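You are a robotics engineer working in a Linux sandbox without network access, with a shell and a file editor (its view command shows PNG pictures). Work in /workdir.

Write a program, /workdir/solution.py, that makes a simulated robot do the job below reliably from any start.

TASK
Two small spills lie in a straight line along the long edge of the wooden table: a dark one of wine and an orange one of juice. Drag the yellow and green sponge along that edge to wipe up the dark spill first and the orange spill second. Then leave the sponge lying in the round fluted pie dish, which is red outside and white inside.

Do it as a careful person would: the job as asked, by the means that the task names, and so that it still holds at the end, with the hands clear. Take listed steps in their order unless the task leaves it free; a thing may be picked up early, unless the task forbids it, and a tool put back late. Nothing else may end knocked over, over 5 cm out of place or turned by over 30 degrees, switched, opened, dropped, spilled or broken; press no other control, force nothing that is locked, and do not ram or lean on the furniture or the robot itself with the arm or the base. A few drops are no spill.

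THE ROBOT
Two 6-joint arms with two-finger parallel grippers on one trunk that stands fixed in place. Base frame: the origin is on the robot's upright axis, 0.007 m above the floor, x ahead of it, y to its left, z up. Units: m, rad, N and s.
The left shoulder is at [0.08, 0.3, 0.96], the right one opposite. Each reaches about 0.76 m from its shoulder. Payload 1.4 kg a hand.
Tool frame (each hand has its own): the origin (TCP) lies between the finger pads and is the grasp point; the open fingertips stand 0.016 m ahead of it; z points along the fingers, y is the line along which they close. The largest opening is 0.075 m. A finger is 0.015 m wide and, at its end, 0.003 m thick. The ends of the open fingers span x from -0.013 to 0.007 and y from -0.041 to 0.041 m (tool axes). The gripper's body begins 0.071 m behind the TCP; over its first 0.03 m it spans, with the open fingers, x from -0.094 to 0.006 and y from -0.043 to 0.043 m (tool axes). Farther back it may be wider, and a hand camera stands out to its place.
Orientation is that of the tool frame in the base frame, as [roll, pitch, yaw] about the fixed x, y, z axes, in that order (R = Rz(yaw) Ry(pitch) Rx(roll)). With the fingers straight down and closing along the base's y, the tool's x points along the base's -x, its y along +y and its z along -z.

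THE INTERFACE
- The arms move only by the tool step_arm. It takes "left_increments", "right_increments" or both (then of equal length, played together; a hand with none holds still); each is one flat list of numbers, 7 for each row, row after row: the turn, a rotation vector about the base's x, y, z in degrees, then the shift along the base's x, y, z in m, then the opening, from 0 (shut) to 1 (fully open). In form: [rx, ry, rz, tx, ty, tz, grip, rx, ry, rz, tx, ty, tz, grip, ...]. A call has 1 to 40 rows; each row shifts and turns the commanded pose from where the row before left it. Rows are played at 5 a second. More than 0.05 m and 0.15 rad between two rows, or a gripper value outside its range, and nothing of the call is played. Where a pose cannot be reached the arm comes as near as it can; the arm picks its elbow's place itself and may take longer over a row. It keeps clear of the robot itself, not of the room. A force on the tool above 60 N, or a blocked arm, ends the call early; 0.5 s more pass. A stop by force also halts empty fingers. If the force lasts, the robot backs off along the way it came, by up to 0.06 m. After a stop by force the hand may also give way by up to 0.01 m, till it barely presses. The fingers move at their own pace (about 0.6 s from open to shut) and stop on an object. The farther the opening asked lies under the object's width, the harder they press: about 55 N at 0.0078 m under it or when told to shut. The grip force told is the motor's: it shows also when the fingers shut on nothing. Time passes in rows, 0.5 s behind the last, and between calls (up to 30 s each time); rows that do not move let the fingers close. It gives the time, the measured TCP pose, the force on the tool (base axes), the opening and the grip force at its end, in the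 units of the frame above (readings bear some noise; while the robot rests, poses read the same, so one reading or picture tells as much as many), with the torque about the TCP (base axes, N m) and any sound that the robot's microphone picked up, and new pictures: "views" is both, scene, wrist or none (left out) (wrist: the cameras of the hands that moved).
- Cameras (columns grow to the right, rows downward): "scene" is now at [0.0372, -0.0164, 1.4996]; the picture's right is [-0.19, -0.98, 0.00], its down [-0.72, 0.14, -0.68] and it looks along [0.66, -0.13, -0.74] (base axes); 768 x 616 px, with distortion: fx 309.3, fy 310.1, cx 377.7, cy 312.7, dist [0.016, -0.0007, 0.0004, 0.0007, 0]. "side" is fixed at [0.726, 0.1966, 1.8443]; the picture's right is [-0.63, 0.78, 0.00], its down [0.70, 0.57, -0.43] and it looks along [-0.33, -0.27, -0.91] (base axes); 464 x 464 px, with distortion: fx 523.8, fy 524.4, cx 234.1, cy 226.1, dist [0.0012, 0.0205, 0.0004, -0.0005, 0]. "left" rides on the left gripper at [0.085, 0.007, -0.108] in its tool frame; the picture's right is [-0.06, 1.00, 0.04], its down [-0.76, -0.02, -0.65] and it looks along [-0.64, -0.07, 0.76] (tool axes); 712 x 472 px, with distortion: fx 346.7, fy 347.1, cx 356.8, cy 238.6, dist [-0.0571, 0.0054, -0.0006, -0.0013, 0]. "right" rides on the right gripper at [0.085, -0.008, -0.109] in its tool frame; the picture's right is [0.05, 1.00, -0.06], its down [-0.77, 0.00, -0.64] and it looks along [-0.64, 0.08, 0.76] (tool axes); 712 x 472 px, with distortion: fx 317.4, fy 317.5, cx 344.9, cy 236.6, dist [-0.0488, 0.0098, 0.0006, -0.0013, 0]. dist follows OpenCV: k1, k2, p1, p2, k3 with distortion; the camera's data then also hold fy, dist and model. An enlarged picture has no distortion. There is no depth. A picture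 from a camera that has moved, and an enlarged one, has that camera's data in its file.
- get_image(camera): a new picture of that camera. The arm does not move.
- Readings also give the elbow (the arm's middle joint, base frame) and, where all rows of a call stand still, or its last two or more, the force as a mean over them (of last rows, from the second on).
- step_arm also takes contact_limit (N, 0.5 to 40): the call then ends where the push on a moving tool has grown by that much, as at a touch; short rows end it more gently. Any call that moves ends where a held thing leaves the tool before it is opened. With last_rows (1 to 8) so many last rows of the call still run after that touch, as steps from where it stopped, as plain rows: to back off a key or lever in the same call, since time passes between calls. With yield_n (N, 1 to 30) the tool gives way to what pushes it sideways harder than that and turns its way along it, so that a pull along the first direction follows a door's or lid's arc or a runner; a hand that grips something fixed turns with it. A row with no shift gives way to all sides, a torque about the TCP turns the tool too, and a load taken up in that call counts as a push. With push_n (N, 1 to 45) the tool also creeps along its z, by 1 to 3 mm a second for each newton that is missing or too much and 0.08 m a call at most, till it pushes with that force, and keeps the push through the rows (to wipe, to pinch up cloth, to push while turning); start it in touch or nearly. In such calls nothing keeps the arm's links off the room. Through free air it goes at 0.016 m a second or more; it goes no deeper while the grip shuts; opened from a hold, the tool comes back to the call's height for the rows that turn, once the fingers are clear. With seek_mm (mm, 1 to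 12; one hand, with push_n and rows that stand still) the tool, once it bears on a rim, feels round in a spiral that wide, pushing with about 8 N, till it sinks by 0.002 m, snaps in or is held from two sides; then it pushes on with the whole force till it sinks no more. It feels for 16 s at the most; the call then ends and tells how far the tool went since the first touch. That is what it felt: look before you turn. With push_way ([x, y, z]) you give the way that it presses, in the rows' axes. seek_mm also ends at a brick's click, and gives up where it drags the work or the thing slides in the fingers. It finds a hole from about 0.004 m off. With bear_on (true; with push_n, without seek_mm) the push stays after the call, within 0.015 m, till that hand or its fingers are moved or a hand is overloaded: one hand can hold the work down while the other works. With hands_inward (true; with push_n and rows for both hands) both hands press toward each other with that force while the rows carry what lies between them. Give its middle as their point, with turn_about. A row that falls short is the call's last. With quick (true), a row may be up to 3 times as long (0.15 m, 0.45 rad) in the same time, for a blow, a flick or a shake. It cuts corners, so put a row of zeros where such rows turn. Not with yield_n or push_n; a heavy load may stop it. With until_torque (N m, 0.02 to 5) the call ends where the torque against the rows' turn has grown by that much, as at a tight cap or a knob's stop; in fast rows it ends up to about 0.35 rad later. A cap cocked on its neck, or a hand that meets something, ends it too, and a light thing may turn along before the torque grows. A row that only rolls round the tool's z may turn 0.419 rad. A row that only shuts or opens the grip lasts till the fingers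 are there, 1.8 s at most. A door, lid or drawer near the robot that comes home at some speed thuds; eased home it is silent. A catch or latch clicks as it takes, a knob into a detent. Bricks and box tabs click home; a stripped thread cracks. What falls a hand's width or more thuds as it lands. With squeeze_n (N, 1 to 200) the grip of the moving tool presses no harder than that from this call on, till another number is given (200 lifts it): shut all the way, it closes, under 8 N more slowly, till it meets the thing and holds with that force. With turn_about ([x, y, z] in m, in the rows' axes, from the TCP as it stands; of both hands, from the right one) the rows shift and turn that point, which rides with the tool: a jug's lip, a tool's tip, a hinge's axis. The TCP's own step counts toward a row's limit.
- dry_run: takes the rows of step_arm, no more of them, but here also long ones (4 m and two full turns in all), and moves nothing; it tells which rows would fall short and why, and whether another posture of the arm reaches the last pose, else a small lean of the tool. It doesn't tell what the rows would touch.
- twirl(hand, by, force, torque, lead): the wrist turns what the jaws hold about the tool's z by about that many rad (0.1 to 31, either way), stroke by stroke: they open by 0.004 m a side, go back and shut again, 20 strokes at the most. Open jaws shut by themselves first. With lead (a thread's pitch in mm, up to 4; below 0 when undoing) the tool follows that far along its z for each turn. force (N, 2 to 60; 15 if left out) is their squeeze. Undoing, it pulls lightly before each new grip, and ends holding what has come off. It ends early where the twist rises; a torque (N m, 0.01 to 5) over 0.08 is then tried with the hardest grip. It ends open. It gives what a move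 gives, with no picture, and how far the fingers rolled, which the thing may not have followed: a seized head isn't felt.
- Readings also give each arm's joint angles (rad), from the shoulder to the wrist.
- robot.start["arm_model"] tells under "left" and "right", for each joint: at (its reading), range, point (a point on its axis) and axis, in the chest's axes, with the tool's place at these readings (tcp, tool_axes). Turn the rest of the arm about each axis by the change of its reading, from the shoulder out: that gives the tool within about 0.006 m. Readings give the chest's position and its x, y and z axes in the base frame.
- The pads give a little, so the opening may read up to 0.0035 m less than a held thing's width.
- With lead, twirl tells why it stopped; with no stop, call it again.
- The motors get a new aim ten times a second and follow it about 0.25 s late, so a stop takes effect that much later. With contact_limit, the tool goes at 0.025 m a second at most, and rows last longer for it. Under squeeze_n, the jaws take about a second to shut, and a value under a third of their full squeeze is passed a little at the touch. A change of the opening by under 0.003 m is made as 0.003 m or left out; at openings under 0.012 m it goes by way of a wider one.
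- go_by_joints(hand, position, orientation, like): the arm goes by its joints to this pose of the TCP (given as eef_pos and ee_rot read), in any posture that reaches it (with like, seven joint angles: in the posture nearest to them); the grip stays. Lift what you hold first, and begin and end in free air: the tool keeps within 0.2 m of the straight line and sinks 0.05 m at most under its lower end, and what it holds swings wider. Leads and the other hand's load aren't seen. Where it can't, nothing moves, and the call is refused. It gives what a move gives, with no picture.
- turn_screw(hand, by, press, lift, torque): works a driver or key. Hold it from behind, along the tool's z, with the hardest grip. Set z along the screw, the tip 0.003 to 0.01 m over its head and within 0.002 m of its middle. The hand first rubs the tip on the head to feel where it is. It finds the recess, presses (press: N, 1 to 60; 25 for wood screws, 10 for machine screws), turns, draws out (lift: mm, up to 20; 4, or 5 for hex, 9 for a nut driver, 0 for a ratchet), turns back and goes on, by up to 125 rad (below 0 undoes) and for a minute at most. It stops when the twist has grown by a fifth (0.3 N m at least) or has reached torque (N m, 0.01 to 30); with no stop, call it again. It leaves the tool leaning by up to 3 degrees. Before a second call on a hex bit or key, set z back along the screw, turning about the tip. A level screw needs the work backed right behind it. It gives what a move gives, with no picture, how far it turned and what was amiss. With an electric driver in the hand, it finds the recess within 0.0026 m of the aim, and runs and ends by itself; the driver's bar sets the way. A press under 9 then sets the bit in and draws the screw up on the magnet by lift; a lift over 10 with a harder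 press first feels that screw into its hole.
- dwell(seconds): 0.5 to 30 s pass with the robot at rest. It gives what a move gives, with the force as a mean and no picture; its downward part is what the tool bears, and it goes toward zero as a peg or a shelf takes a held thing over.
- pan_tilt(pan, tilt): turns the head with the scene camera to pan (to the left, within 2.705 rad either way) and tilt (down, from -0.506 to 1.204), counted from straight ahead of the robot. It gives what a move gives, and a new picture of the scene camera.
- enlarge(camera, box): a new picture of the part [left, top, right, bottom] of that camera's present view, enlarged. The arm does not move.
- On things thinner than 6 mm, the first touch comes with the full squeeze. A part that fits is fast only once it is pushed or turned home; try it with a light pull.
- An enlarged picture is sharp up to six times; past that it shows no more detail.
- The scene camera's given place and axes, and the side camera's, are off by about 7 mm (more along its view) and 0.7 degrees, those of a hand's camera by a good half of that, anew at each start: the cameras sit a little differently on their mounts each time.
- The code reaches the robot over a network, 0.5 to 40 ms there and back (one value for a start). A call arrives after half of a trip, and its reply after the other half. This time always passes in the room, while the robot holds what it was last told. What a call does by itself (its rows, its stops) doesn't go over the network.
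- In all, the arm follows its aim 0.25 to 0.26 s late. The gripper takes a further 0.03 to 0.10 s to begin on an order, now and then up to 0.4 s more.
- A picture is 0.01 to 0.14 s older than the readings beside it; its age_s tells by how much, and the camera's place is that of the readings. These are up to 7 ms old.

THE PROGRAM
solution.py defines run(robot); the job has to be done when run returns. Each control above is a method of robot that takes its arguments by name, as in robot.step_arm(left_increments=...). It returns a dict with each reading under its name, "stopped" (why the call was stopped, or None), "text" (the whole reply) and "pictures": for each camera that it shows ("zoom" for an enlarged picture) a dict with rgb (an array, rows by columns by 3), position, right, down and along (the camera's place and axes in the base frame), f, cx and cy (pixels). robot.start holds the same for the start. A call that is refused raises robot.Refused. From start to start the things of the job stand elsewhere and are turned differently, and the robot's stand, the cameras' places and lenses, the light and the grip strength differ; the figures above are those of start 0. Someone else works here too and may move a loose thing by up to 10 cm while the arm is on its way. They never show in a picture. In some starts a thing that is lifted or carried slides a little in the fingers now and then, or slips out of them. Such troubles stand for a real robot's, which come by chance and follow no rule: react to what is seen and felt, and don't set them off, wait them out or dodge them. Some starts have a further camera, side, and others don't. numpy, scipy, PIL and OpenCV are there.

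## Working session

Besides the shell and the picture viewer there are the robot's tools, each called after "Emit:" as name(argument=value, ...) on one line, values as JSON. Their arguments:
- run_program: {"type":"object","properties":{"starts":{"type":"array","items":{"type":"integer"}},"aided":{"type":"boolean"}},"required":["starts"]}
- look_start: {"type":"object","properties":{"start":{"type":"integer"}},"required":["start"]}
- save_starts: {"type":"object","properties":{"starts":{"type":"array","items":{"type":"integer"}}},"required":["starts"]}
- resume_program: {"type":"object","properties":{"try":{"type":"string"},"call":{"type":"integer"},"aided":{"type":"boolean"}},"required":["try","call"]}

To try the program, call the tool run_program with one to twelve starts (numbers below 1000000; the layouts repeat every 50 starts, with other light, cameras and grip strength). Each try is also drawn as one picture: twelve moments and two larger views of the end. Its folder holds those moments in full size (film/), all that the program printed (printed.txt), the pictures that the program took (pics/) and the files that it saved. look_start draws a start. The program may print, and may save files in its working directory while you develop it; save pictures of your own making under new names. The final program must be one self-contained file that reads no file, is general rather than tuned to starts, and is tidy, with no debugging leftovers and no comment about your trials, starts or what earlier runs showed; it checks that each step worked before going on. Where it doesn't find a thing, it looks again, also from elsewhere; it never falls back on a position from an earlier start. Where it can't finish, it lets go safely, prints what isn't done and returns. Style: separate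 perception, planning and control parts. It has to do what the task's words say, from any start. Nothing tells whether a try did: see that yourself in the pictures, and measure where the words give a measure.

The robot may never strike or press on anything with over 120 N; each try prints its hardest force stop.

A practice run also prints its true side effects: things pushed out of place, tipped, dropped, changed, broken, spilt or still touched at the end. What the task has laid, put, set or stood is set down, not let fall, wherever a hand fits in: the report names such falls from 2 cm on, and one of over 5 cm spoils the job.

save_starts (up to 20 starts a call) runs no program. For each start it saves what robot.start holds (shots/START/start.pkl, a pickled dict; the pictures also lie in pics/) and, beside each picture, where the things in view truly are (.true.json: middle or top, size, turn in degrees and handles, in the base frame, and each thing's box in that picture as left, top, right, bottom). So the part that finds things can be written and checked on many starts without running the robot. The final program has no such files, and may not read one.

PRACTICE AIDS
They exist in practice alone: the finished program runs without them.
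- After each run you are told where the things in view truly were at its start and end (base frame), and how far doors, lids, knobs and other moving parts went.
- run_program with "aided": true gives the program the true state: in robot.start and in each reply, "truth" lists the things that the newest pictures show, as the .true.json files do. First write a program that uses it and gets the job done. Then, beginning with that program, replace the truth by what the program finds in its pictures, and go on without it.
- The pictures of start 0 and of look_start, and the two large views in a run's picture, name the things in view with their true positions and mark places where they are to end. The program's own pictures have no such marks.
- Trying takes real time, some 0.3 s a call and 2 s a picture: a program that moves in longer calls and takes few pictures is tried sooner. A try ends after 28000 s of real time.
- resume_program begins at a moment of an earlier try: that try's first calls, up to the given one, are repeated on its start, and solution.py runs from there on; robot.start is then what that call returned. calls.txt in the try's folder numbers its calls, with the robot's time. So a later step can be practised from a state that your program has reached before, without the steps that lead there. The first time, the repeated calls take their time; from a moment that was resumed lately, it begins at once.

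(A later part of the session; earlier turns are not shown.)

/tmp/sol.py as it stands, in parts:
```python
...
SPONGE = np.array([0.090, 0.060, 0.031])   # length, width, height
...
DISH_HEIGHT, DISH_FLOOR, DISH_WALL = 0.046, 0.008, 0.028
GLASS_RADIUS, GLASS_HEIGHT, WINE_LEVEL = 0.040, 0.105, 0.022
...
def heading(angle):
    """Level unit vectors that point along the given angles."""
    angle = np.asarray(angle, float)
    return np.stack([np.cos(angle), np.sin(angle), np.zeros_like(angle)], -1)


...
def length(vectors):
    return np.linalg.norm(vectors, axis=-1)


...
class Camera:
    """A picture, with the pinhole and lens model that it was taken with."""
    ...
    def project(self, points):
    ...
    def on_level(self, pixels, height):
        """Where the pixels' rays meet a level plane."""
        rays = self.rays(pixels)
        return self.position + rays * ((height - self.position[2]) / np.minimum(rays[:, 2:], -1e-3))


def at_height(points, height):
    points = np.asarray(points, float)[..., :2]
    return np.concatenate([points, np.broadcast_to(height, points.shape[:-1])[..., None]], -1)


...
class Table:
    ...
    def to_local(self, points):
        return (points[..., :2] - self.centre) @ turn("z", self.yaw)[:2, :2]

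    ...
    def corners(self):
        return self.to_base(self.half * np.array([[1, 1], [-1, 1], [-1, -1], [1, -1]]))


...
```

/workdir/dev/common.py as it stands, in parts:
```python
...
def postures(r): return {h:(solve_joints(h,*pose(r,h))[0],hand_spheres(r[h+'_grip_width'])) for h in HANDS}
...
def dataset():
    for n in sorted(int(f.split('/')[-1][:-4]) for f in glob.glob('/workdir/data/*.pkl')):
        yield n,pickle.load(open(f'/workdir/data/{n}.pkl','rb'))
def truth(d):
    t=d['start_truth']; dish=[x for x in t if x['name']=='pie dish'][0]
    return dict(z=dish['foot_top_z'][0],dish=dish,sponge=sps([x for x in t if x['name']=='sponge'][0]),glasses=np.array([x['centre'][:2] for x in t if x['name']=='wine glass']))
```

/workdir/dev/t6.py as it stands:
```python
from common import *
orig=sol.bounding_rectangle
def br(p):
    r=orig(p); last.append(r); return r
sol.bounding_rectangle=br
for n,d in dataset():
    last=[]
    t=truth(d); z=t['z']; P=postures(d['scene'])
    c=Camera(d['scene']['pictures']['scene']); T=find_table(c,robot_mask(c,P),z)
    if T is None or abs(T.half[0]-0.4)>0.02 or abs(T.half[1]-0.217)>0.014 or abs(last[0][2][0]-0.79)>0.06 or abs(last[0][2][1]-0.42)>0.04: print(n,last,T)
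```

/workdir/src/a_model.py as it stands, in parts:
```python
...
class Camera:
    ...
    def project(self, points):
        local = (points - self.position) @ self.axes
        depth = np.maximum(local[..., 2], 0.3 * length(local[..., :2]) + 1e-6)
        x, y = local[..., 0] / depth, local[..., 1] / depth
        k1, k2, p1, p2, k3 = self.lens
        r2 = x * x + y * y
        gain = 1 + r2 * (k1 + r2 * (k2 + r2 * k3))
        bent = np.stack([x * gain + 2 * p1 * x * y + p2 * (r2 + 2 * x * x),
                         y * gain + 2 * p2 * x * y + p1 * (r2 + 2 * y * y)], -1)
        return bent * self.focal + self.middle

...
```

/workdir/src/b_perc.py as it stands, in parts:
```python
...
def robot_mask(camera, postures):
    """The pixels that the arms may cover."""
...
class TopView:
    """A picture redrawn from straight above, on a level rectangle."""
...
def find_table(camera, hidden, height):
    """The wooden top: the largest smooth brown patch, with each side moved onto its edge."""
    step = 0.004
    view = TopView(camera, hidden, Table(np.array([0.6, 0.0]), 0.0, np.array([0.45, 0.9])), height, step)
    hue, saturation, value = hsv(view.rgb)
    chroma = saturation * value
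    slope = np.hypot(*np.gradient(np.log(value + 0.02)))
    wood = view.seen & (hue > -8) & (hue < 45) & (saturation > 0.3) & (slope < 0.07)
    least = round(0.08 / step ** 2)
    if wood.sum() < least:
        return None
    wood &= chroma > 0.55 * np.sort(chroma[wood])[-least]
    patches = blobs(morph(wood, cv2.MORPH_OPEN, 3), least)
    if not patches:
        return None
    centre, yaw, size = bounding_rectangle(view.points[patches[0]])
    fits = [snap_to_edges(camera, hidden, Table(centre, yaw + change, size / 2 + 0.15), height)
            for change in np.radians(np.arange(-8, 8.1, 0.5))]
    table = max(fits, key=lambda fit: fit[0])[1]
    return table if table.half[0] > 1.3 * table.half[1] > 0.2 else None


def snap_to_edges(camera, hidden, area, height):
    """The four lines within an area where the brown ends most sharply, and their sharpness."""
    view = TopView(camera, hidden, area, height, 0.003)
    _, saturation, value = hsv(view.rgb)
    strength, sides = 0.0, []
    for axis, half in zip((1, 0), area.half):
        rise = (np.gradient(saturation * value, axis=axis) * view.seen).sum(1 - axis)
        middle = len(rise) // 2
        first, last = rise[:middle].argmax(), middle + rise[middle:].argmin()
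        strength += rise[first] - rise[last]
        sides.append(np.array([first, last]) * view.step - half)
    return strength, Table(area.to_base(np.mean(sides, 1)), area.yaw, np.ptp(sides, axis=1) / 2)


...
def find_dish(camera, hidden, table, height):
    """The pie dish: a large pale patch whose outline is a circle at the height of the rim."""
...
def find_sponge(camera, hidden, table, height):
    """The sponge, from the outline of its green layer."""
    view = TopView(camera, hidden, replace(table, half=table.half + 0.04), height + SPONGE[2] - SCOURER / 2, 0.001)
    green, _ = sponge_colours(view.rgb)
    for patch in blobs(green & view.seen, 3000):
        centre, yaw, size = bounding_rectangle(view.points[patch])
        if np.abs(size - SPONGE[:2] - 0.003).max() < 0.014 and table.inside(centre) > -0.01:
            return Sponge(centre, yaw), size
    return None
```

View /workdir/m.png

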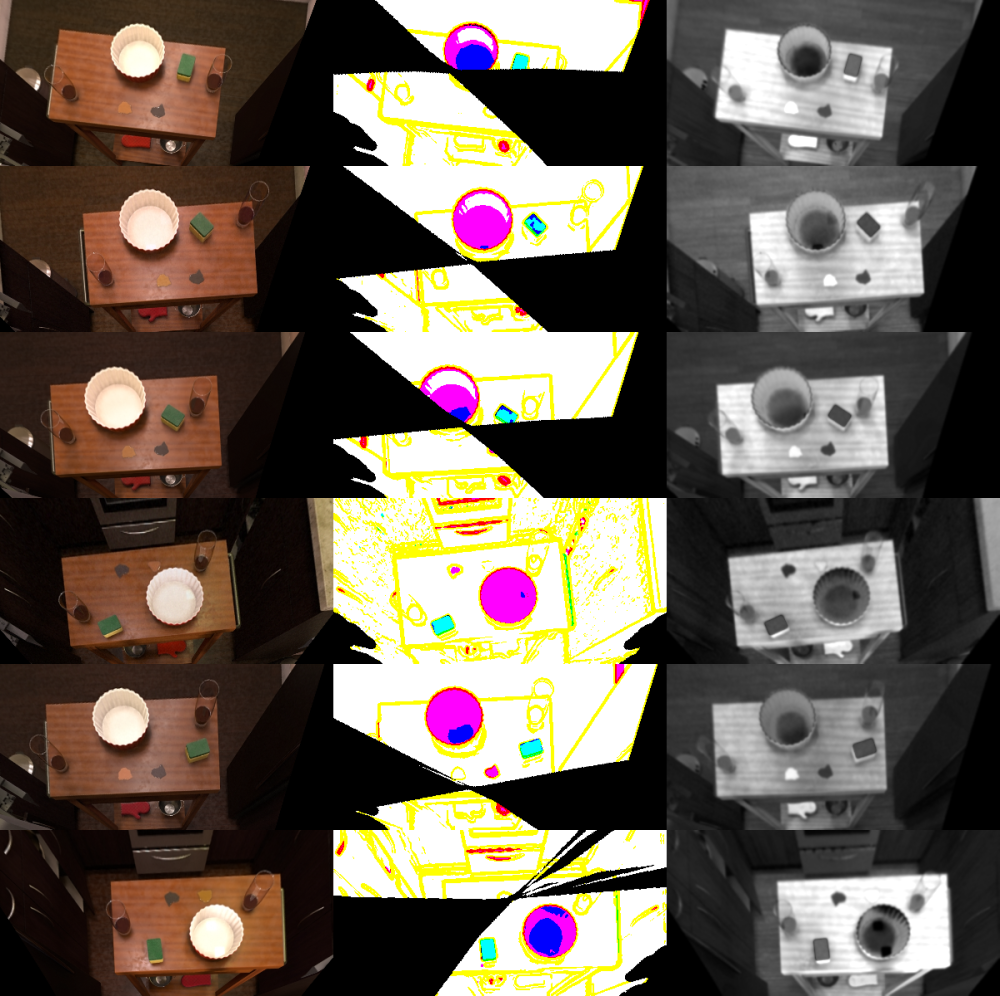

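```bash
cd /workdir; sed -i 's/        r2 = x \* x + y \* y/        r2 = np.minimum(x * x + y * y, 3.0)/' src/a_model.py; python3 dev/t6.py; python3 dev/t5.py | tail -n +10
```

```text
30 [(array([ 0.55216003, -0.00603693]), np.float64(1.6661583746671553), array([0.78220367, 0.45562473]))] Table(centre=array([ 0.55641489, -0.00522996]), yaw=np.float64(1.6661583746671553), half=array([0.3975, 0.2325]))
31 [(array([0.49111932, 0.16198112]), np.float64(1.6588037057770084), array([0.63189795, 0.50509644]))] None
81 [(array([0.53968317, 0.11916833]), np.float64(1.6704649807883007), array([0.72876526, 0.46169727]))] Table(centre=array([0.5462347 , 0.08529567]), yaw=np.float64(1.6791916270482723), half=array([0.405, 0.234]))
13 [804. 435.] dish [-0.  0.] 1 sp [-1. -1.] 0 [95. 63.] [-0.   -0.11]
14 [810. 438.] dish [-5. 15.] 3 sp [-6. 12.] 0 [95. 64.] [ 0.03 -0.11]
15 [804. 435.] dish [-8. -2.] 1 sp [-13.  -3.] -1 [92. 67.] [ 0.02 -0.11]
16 [798. 435.] dish [ -1. -17.] 0 sp [  2. -14.] -1 [94. 66.] [ 0.04 -0.08]
17 [816. 441.] dish [ 5. -7.] 3 sp [ 10. -11.] 0 [95. 72.] [ 0.07 -0.09]
18 [798. 435.] dish [ -0. -10.] 1 sp [ -0. -10.] 0 [93. 66.] [ 0.03 -0.11]
19 [810. 444.] dish [4. 3.] 3 sp [11. -0.] 0 [93. 65.] [ 0.09 -0.11]
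20 [801. 435.] dish [-3. -3.] 1 sp [ 2. -3.] 0 [94. 65.] [ 0.07 -0.07]
21 [807. 438.] dish [ 7. 14.] 2 sp [ 4. 14.] 0 [96. 63.] [ 0.05 -0.07]
22 [798. 435.] dish [8. 1.] 2 sp [9. 3.] 0 [92. 64.] [ 0.08 -0.09]
23 [795. 432.] dish [-9. -8.] -1 sp [-1. -5.] 0 [95. 66.] [ 0.04 -0.07]
24 [816. 456.] dish [-2. -0.] 3 sp [-1.  6.] 0 [98. 66.] [-0.07  0.07]
25 [789. 426.] dish [-19. -17.] -2 sp [-10.  -8.] 0 [92. 65.] [ 0.07 -0.11]
26 [825. 447.] dish [4. 7.] 5 sp [6. 1.] 0 [96. 66.] [ 0.05 -0.08]
27 [798. 435.] dish [ 3. -6.] 2 sp [ 4. -5.] 0 [96. 63.] [ 0.03 -0.09]
28 [804. 435.] dish [ 0. -2.] 2 sp [-2. -2.] 0 [99. 63.] [ 0.03 -0.1 ]
29 [807. 435.] dish [  4. -10.] 0 sp [ 6. -9.] 0 [94. 65.] [ 0.04 -0.09]
30 [795. 465.] dish [-2.  4.] 0 sp [1. 2.] 0 [94. 66.] [-0.07  0.06]Traceback (most recent call last):
  File "/workdir/dev/t5.py", line 6, in <module>
    c=Camera(d['table']['pictures']['zoom']); m=robot_mask(c,P); D=find_dish(c,m,T,z); S,sz=find_sponge(c,m,T,z)
                                                                   ~~~~~~~~~^^^^^^^^^
  File "/tmp/sol.py", line 309, in find_dish
    view = TopView(camera, hidden, replace(table, half=table.half + 0.08), height + DISH_HEIGHT, 0.002)
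                                                       ^^^^^^^^^^
AttributeError: 'NoneType' object has no attribute 'half'
```

```bash
cd /workdir; sed -i 's/Table(centre, yaw + change, size \/ 2 + 0.15)/Table(centre, yaw + change, size \/ 2 + (0.35, 0.1))/' src/b_perc.py; python3 dev/t6.py; python3 dev/t5.py | tail -n +28
```

```text
30 [(array([ 0.55216003, -0.00603693]), np.float64(1.6661583746671553), array([0.78220367, 0.45562473]))] Table(centre=array([ 0.55731513, -0.00413929]), yaw=np.float64(1.6661583746671553), half=array([0.3975, 0.2325]))
31 [(array([0.49111932, 0.16198112]), np.float64(1.6588037057770084), array([0.63189795, 0.50509644]))] Table(centre=array([0.46726359, 0.08078527]), yaw=np.float64(1.6849836445569233), half=array([0.399 , 0.2865]))
81 [(array([0.53968317, 0.11916833]), np.float64(1.6704649807883007), array([0.72876526, 0.46169727]))] Table(centre=array([0.54712065, 0.08639799]), yaw=np.float64(1.6791916270482723), half=array([0.405, 0.234]))
31 [798. 573.] dish [-17.  -4.] 1 sp [-14.  -4.] 0 [93. 66.] [-0.12 -0.01]
32 [801. 435.] dish [ -7. -11.] 0 sp [ 0. -9.] 1 [94. 67.] [ 0.07 -0.05]
33 [816. 441.] dish [10. -4.] 3 sp [12. -8.] 0 [95. 65.] [ 0.06 -0.09]
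34 [813. 441.] dish [ 9. 20.] 3 sp [ 6. 18.] 0 [96. 63.] [-0.01 -0.1 ]
35 [807. 435.] dish [ -7. -13.] 2 sp [ -9. -14.] -1 [93. 65.] [ 0.08 -0.09]
36 [810. 435.] dish [ 2. -3.] 2 sp [ 0. -2.] -1 [95. 66.] [ 0.08 -0.09]
37 [804. 438.] dish [10.  4.] 1 sp [13.  5.] 0 [96. 64.] [ 0.02 -0.1 ]
38 [792. 432.] dish [ 0. -3.] 0 sp [-2.  1.] 0 [92. 61.] [ 0.08 -0.08]
39 [798. 429.] dish [ 3. -4.] 0 sp [ 2. -2.] -1 [94. 64.] [ 0.08 -0.06]
52 [819. 447.] dish [26. -1.] 4 sp [27. -9.] 1 [97. 68.] [ 0.04 -0.09]
53 [807. 441.] dish [ 3. -7.] 3 sp [-2. -7.] -1 [97. 65.] [ 0.03 -0.07]
56 [798. 450.] dish [6. 5.] 0 sp [10.  3.] -1 [98. 65.] [-0.07  0.1 ]
57 [789. 426.] dish [-21.  -1.] -2 sp [-15.   4.] 0 [93. 62.] [ 0.04 -0.09]
58 [807. 435.] dish [-8.  5.] 1 sp [-3.  2.] 0 [95. 64.] [ 0.05 -0.09]
74 [813. 453.] dish [ 6. -6.] 4 sp [ 7. -1.] -1 [97. 64.] [-0.07  0.07]
80 [786. 456.] dish [-11.   2.] -3 sp [-4. -1.] 0 [93. 64.] [-0.07  0.06]
81 [810. 468.] dish [ 4. -7.] 3 sp [ 4. -2.] 0 [94. 66.] [-0.12  0.05]
```

```bash
cd /workdir; python3 - <<'EOF'
s=open('src/b_perc.py').read()
s=s.replace("""        first, last = rise[:middle].argmax(), middle + rise[middle:].argmin()
""","""        first, last = middle - first_peak(rise[middle::-1]), middle + first_peak(-rise[middle:])
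""")
s=s.replace('''def snap_to_edges''','''def first_peak(profile):
    """Index of the first peak that is at least half as high as the highest."""
    return np.argmax((profile == ndimage.maximum_filter1d(profile, 5)) & (profile >= 0.5 * profile.max()))


def snap_to_edges''')
open('src/b_perc.py','w').write(s)
EOF
python3 dev/t6.py; python3 dev/t5.py | tail -n 1
```

```text
30 [(array([ 0.55216003, -0.00603693]), np.float64(1.6661583746671553), array([0.78220367, 0.45562473]))] Table(centre=array([ 0.55733149, -0.00418434]), yaw=np.float64(1.6574317284071838), half=array([0.3975, 0.2325]))
31 [(array([0.49111932, 0.16198112]), np.float64(1.6588037057770084), array([0.63189795, 0.50509644]))] Table(centre=array([0.52473092, 0.08715456]), yaw=np.float64(1.6762569982969517), half=array([0.399, 0.228]))
81 [(array([0.53968317, 0.11916833]), np.float64(1.6704649807883007), array([0.72876526, 0.46169727]))] Table(centre=array([0.55905022, 0.08769618]), yaw=np.float64(1.6791916270482723), half=array([0.405, 0.222]))
81 [810. 444.] dish [ 4. -7.] 3 sp [ 4. -2.] 0 [94. 66.] [-0.12  0.06]
```

View /workdir/m.png

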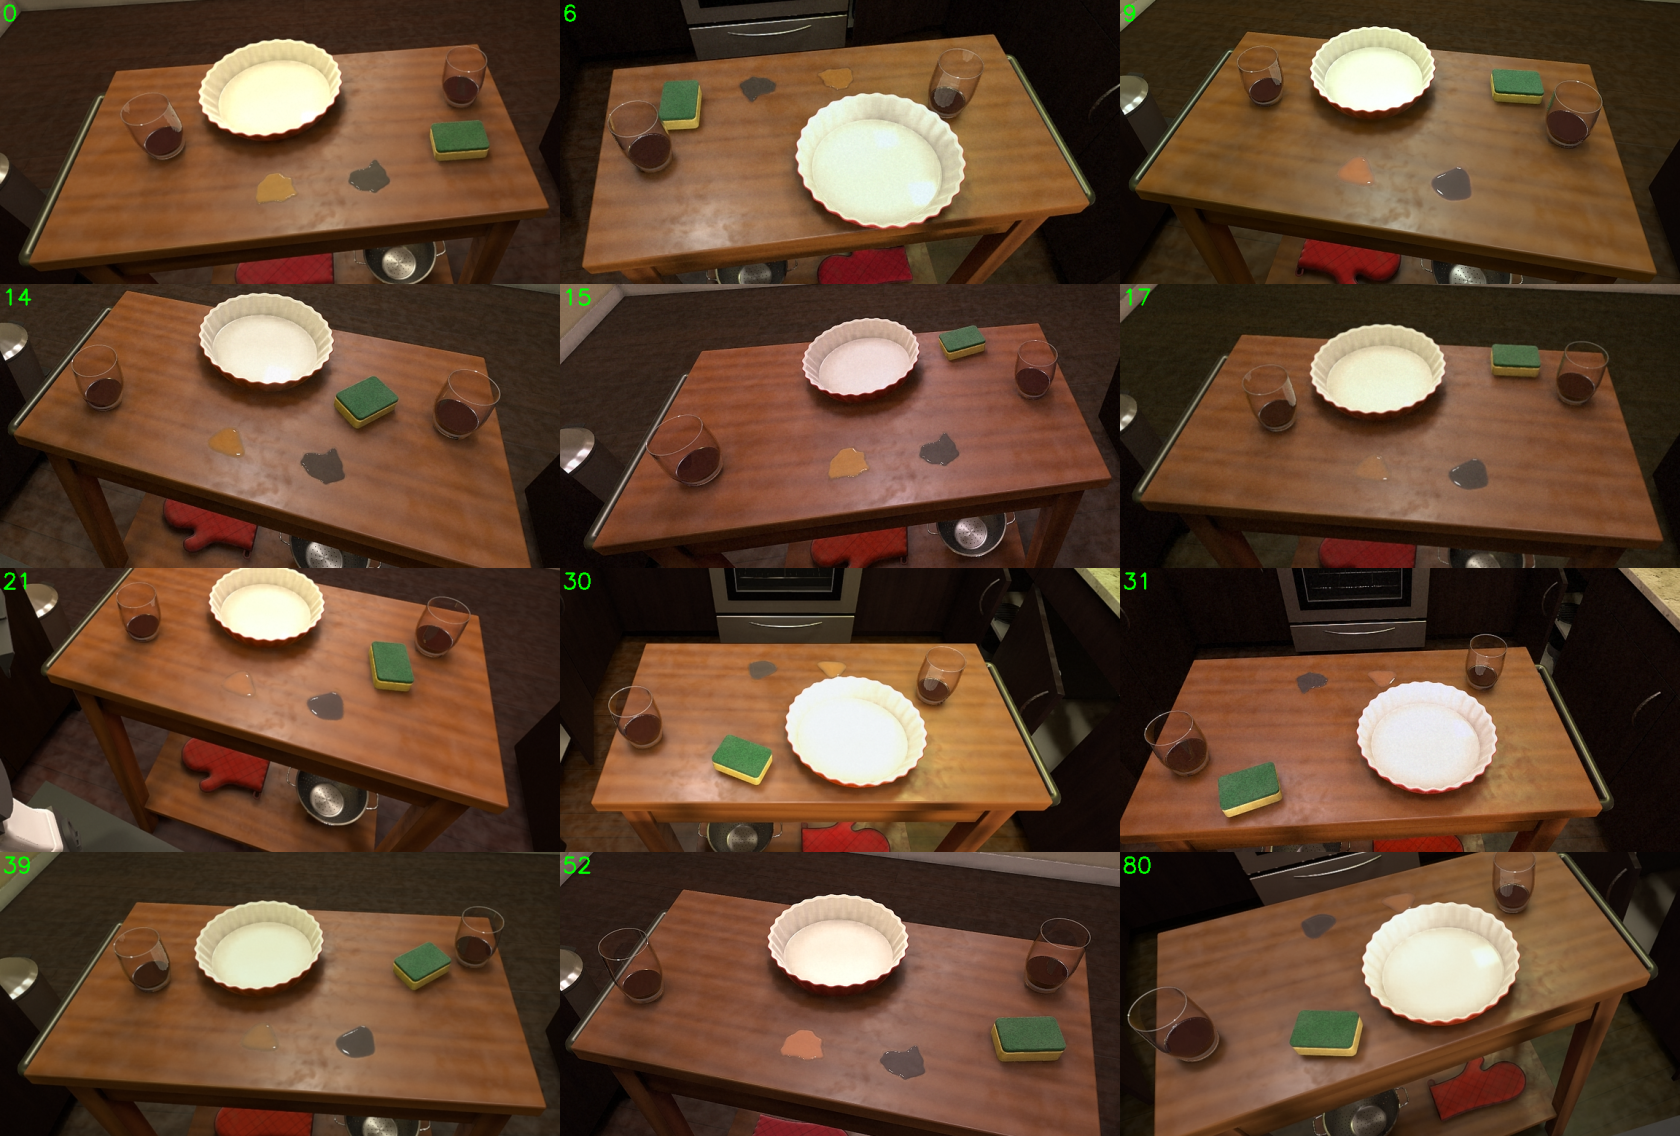

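View /workdir/m2.png

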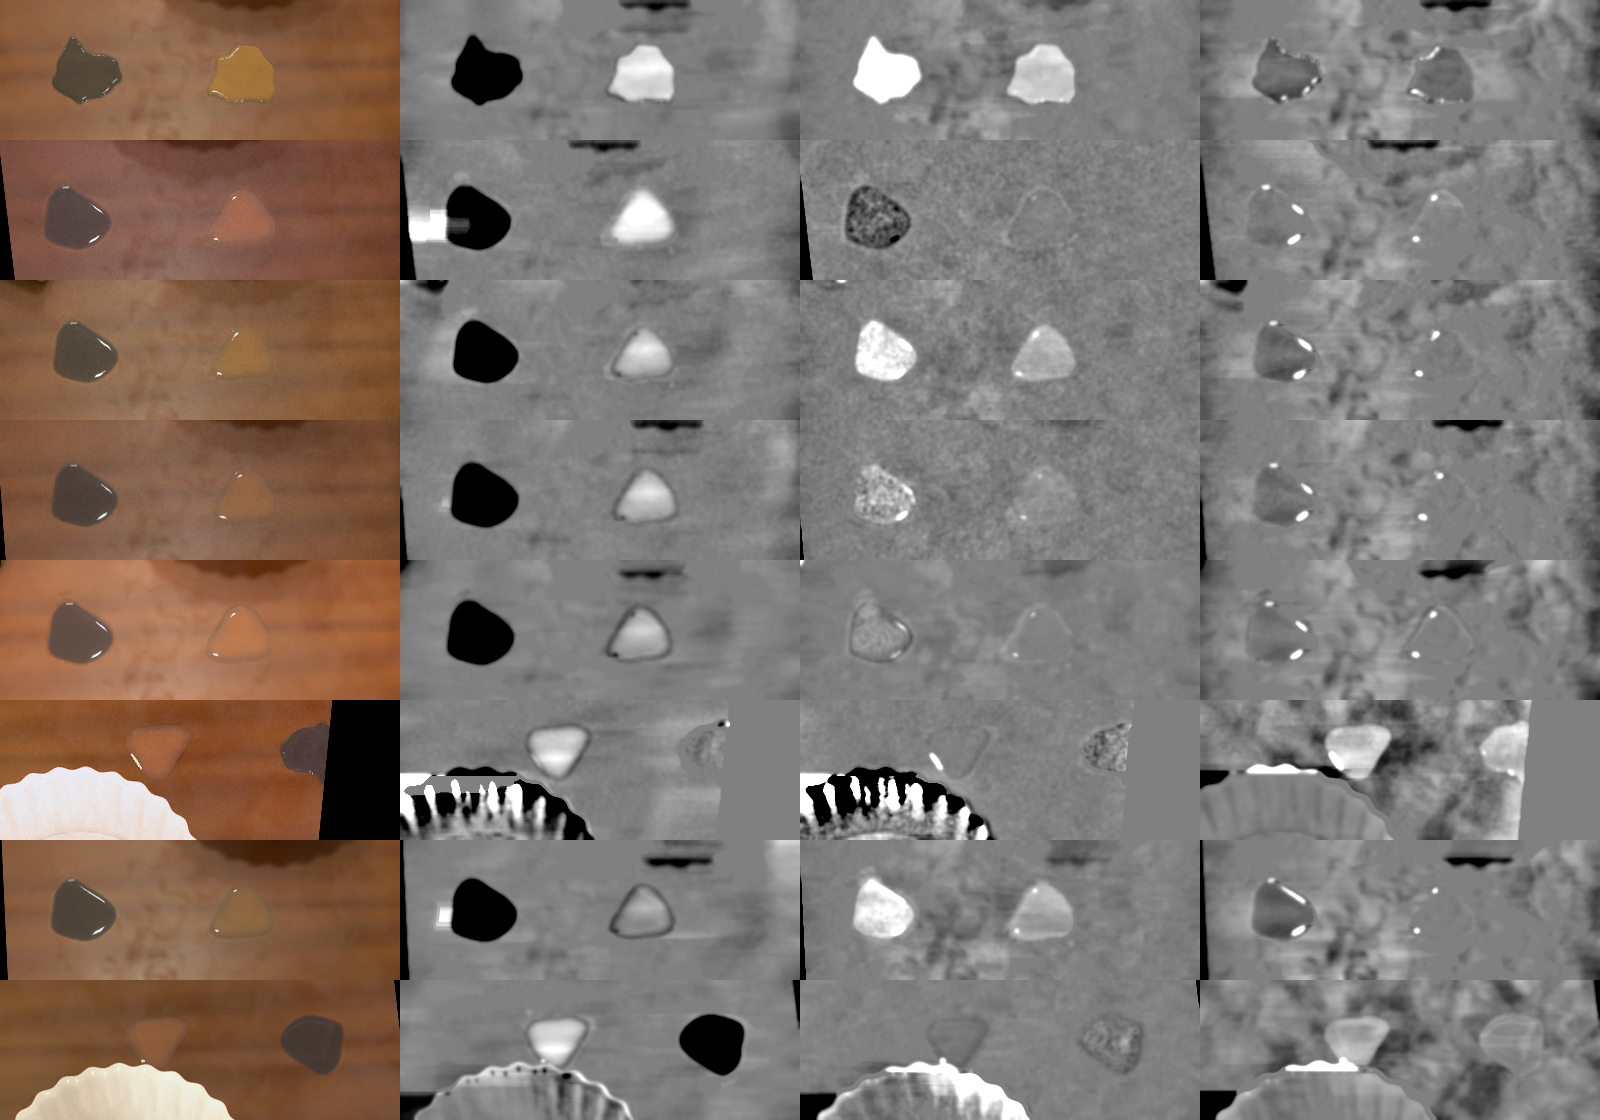

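```bash
cd /workdir; sed -i 's/            return Sponge(centre, yaw), size/            return Sponge(centre, yaw)/' src/b_perc.py; cat >> src/b_perc.py <<'EOF'


def ring(centre, radius, height):
    return at_height(centre + radius * heading(np.arange(24) * np.pi / 12)[:, :2], height)


def hide(mask, camera, shapes):
    """A copy of a mask that also covers the given convex shapes (sets of points)."""
    mask = mask.copy()
    for shape in shapes:
        cv2.fillConvexPoly(mask, cv2.convexHull(camera.project(shape).round().astype(np.int32)), 1)
    return mask


def linear_colours(rgb, blur):
    return cv2.split(cv2.GaussianBlur((rgb.astype(np.float32) / 255) ** 2.2, (0, 0), blur))


def find_wine(camera, hidden, table, height):
    """Dark round patches on the top, as (centre at the level of the wine in a glass, redness)."""
    view = TopView(camera, hidden, replace(table, half=table.half - 0.006), height, 0.002)
    red, green, blue = linear_colours(view.rgb, 1.0)
    warmth, redness = red - blue, np.log((red + 0.002) / (green + 0.002))
    dark = view.seen & (warmth < 0.3 * np.median(warmth[view.seen]))
    disc = cv2.getStructuringElement(cv2.MORPH_ELLIPSE, (37, 37)).astype(np.float32)
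    share = cv2.filter2D(dark.astype(np.float32), -1, disc / disc.sum(), borderType=cv2.BORDER_CONSTANT)
    share = cv2.GaussianBlur(share, (0, 0), 2.0)
    patches = []
    while share.max() > 0.3:
        centre = view.points[np.unravel_index(share.argmax(), share.shape)]
        distance = length(view.points - centre)
        tint = np.median(redness[dark & (distance < 0.035)]) / np.median(redness[view.seen])
        patches.append((centre, tint, share.max(), np.median(green[dark & (distance < 0.035)])/np.median(green[view.seen])))
        share[distance < 0.07] = 0
    return patches
EOF
cat > dev/t8.py <<'EOF'
from common import *
for n,d in dataset():
    t=truth(d); z=t['z']; P=postures(d['scene'])
    c=Camera(d['scene']['pictures']['scene']); T=find_table(c,robot_mask(c,P),z)
    c=Camera(d['table']['pictures']['zoom']); m=robot_mask(c,P); D=find_dish(c,m,T,z); S=find_sponge(c,m,T,z)
    off=S.centre-t['sponge'][0][:2]
    sc=Table(S.centre,S.yaw,SPONGE[:2]/2+0.008).corners()
    m2=hide(m,c,[np.r_[ring(D.centre,D.radius+0.005,z),ring(D.centre,D.radius+0.005,z+DISH_HEIGHT)],np.r_[at_height(sc,z),at_height(sc,z+0.031)]])
    o=''
    for p,tint,sh,g in sorted(find_wine(c,m2,T,z),key=lambda x:x[1]):
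        q=c.on_level(c.project(at_height(p,z)),z+WINE_LEVEL)[0,:2]-off; e=q-t['glasses']; e=e[length(e).argmin()]
        o+=f" | {'G' if length(e)<0.05 else 's'} {((e if length(e)<0.05 else T.to_local(p))*1000).round().astype(int)} {tint:.2f} {sh:.2f} {g:.2f}"
    print(n,o)
EOF
python3 dev/t8.py
```

```text
0  | s [-114  121] 0.30 0.51 0.81 | G [-2 -1] 1.38 0.92 0.09 | G [-7 -7] 1.46 0.81 0.09
1  | s [-126  127] 0.42 0.41 0.97 | G [-2 15] 1.41 0.84 0.10 | G [ 1 -3] 1.42 0.89 0.09
4  | G [  0 -17] 1.50 0.75 0.10 | G [5 1] 1.59 0.91 0.09
5  | s [-115  126] 0.48 0.54 0.72 | s [-328  -62] 1.10 0.35 0.17 | G [-15  -2] 1.22 0.83 0.11 | G [ 3 -5] 1.29 0.95 0.09
6  | s [ 116 -134] 0.40 0.63 0.39 | G [-4  1] 0.76 0.83 0.27 | G [0 2] 1.52 0.95 0.06
9  | s [-111  121] 0.36 0.51 0.81 | G [-1 -1] 1.57 0.95 0.10 | G [-15 -11] 1.59 0.83 0.10
10  | s [-119  124] 0.34 0.56 0.61 | G [0 1] 1.47 0.82 0.10 | G [-2  1] 1.56 0.87 0.08
11  | s [-113  119] 0.33 0.58 0.70 | G [ -7 -10] 1.33 0.86 0.09 | G [1 1] 1.44 0.94 0.07
12  | G [-10   9] 1.32 0.77 0.12 | G [3 2] 1.42 0.91 0.08
13  | s [-115  122] 0.46 0.55 0.72 | G [2 0] 1.26 0.91 0.10 | G [-10  -3] 1.31 0.86 0.10
14  | s [-117  123] 0.43 0.59 0.60 | G [ 3 -3] 1.32 0.94 0.09 | G [-14  -3] 1.33 0.88 0.09
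15  | s [-120  120] 0.39 0.56 0.85 | G [-4  1] 1.29 0.93 0.09 | G [4 3] 1.33 0.86 0.08
16  | s [-117  122] 0.33 0.48 0.78 | G [-9 -9] 1.43 0.84 0.11 | G [-4  1] 1.52 0.91 0.09
17  | s [-118  126] 0.36 0.53 0.82 | G [-13   4] 1.25 0.86 0.10 | G [-3 -3] 1.35 0.95 0.08
18  | s [-112  123] 0.50 0.55 0.73 | s [-334    7] 1.07 0.35 0.17 | G [-11  -5] 1.53 0.87 0.06 | G [ 1 -1] 1.63 0.96 0.05
19  | s [-119  126] 0.47 0.60 0.59 | G [-16   0] 1.30 0.85 0.10 | G [2 0] 1.43 0.86 0.07
20  | s [-118  122] 0.52 0.47 0.68 | G [-11  -2] 1.42 0.81 0.08 | G [1 0] 1.48 0.92 0.06
21  | s [-122  123] 0.42 0.53 0.74 | G [ 0 -1] 1.37 0.93 0.07 | G [-4 -2] 1.39 0.89 0.07
22  | s [-114  121] 0.42 0.55 0.77 | G [ 0 -2] 1.13 0.91 0.12 | G [-7 -7] 1.19 0.84 0.11
23  | s [-113  122] 0.41 0.48 0.89 | G [ 2 -2] 1.36 0.91 0.10 | G [-11  -7] 1.44 0.83 0.09
24  | s [ 116 -132] 0.44 0.63 0.49 | G [-9 -4] 1.30 0.78 0.13 | G [3 4] 1.47 0.94 0.09
25  | s [-112  119] 0.47 0.58 0.51 | G [-10 -15] 1.36 0.85 0.07 | G [-3 -2] 1.37 0.94 0.06
26  | s [-122  127] 0.36 0.58 0.68 | s [-350  -69] 1.07 0.39 0.19 | G [-7 12] 1.27 0.89 0.08 | G [ 2 -6] 1.31 0.96 0.07
27  | s [-117  123] 0.40 0.49 0.69 | G [-1  0] 1.17 0.98 0.08 | G [-12  -9] 1.21 0.89 0.07
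28  | s [-118  125] 0.44 0.55 0.71 | G [-6 -2] 1.24 0.85 0.10 | G [-3  3] 1.34 0.86 0.07
29  | s [-117  123] 0.42 0.62 0.55 | G [-3  1] 1.36 0.87 0.08 | G [-2  0] 1.37 0.95 0.08
30  | s [ 115 -138] 0.43 0.48 0.63 | G [-12   5] 1.30 0.72 0.14 | G [2 1] 1.59 0.92 0.08
31  | s [ 117 -136] 0.50 0.56 0.56 | G [-14   1] 1.06 0.83 0.15 | G [1 0] 1.29 0.93 0.09
32  | s [-114  123] 0.57 0.47 0.65 | G [-17  -8] 1.53 0.84 0.08 | G [ 3 -3] 1.58 0.92 0.07
33  | s [-118  126] 0.42 0.53 0.72 | G [ 0 -3] 1.16 0.95 0.10 | G [-7  7] 1.25 0.87 0.09
34  | s [-120  124] 0.48 0.59 0.62 | G [-1 -2] 1.53 0.94 0.07 | G [-8  2] 1.53 0.89 0.07
35  | s [-117  123] 0.53 0.54 0.65 | G [-4 -1] 1.22 0.89 0.08 | G [-2 -2] 1.24 0.95 0.07
36  | G [0 2] 1.31 0.88 0.09 | G [-2 -2] 1.44 0.94 0.07
37  | s [-118  123] 0.29 0.58 0.69 | G [-5 -3] 1.49 0.86 0.07 | G [-1 -2] 1.51 0.94 0.07
38  | s [-120  120] 0.64 0.39 0.61 | G [-3 -6] 1.16 0.83 0.11 | G [-2  2] 1.27 0.93 0.08
39  | s [-119  120] 0.29 0.53 0.79 | G [-7 -7] 1.14 0.89 0.11 | G [-2 -1] 1.22 0.94 0.09
52  | s [-117  127] 0.46 0.43 0.94 | s [-333  -69] 1.10 0.42 0.19 | G [-10   8] 1.35 0.86 0.09 | G [ 8 -2] 1.38 0.94 0.08
53  | s [-119  122] 0.25 0.54 0.75 | G [-4 -1] 1.26 0.87 0.10 | G [-2 -3] 1.32 0.93 0.08
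56  | s [ 113 -131] 0.42 0.60 0.51 | G [-13   6] 0.91 0.81 0.22 | G [0 2] 1.27 0.94 0.09
57  | s [-116  117] 0.51 0.56 0.57 | s [-308    9] 1.04 0.33 0.19 | G [-3 -9] 1.18 0.89 0.07 | G [-4  4] 1.28 0.94 0.05
58  | s [-117  121] 0.47 0.60 0.62 | s [-349  -51] 1.06 0.35 0.17 | G [-14   1] 1.33 0.89 0.07 | G [0 0] 1.41 0.96 0.06
74  | s [ 118 -132] 0.40 0.62 0.48 | G [-8 -5] 1.22 0.85 0.13 | G [3 3] 1.38 0.95 0.09
80  | s [ 113 -126] 0.53 0.51 0.50 | G [-20   8] 1.38 0.72 0.12 | G [ 2 -4] 1.60 0.90 0.07
81  | s [ 117 -126] 0.54 0.53 0.60 | G [-12  -6] 1.28 0.72 0.14 | G [2 2] 1.59 0.92 0.08
```

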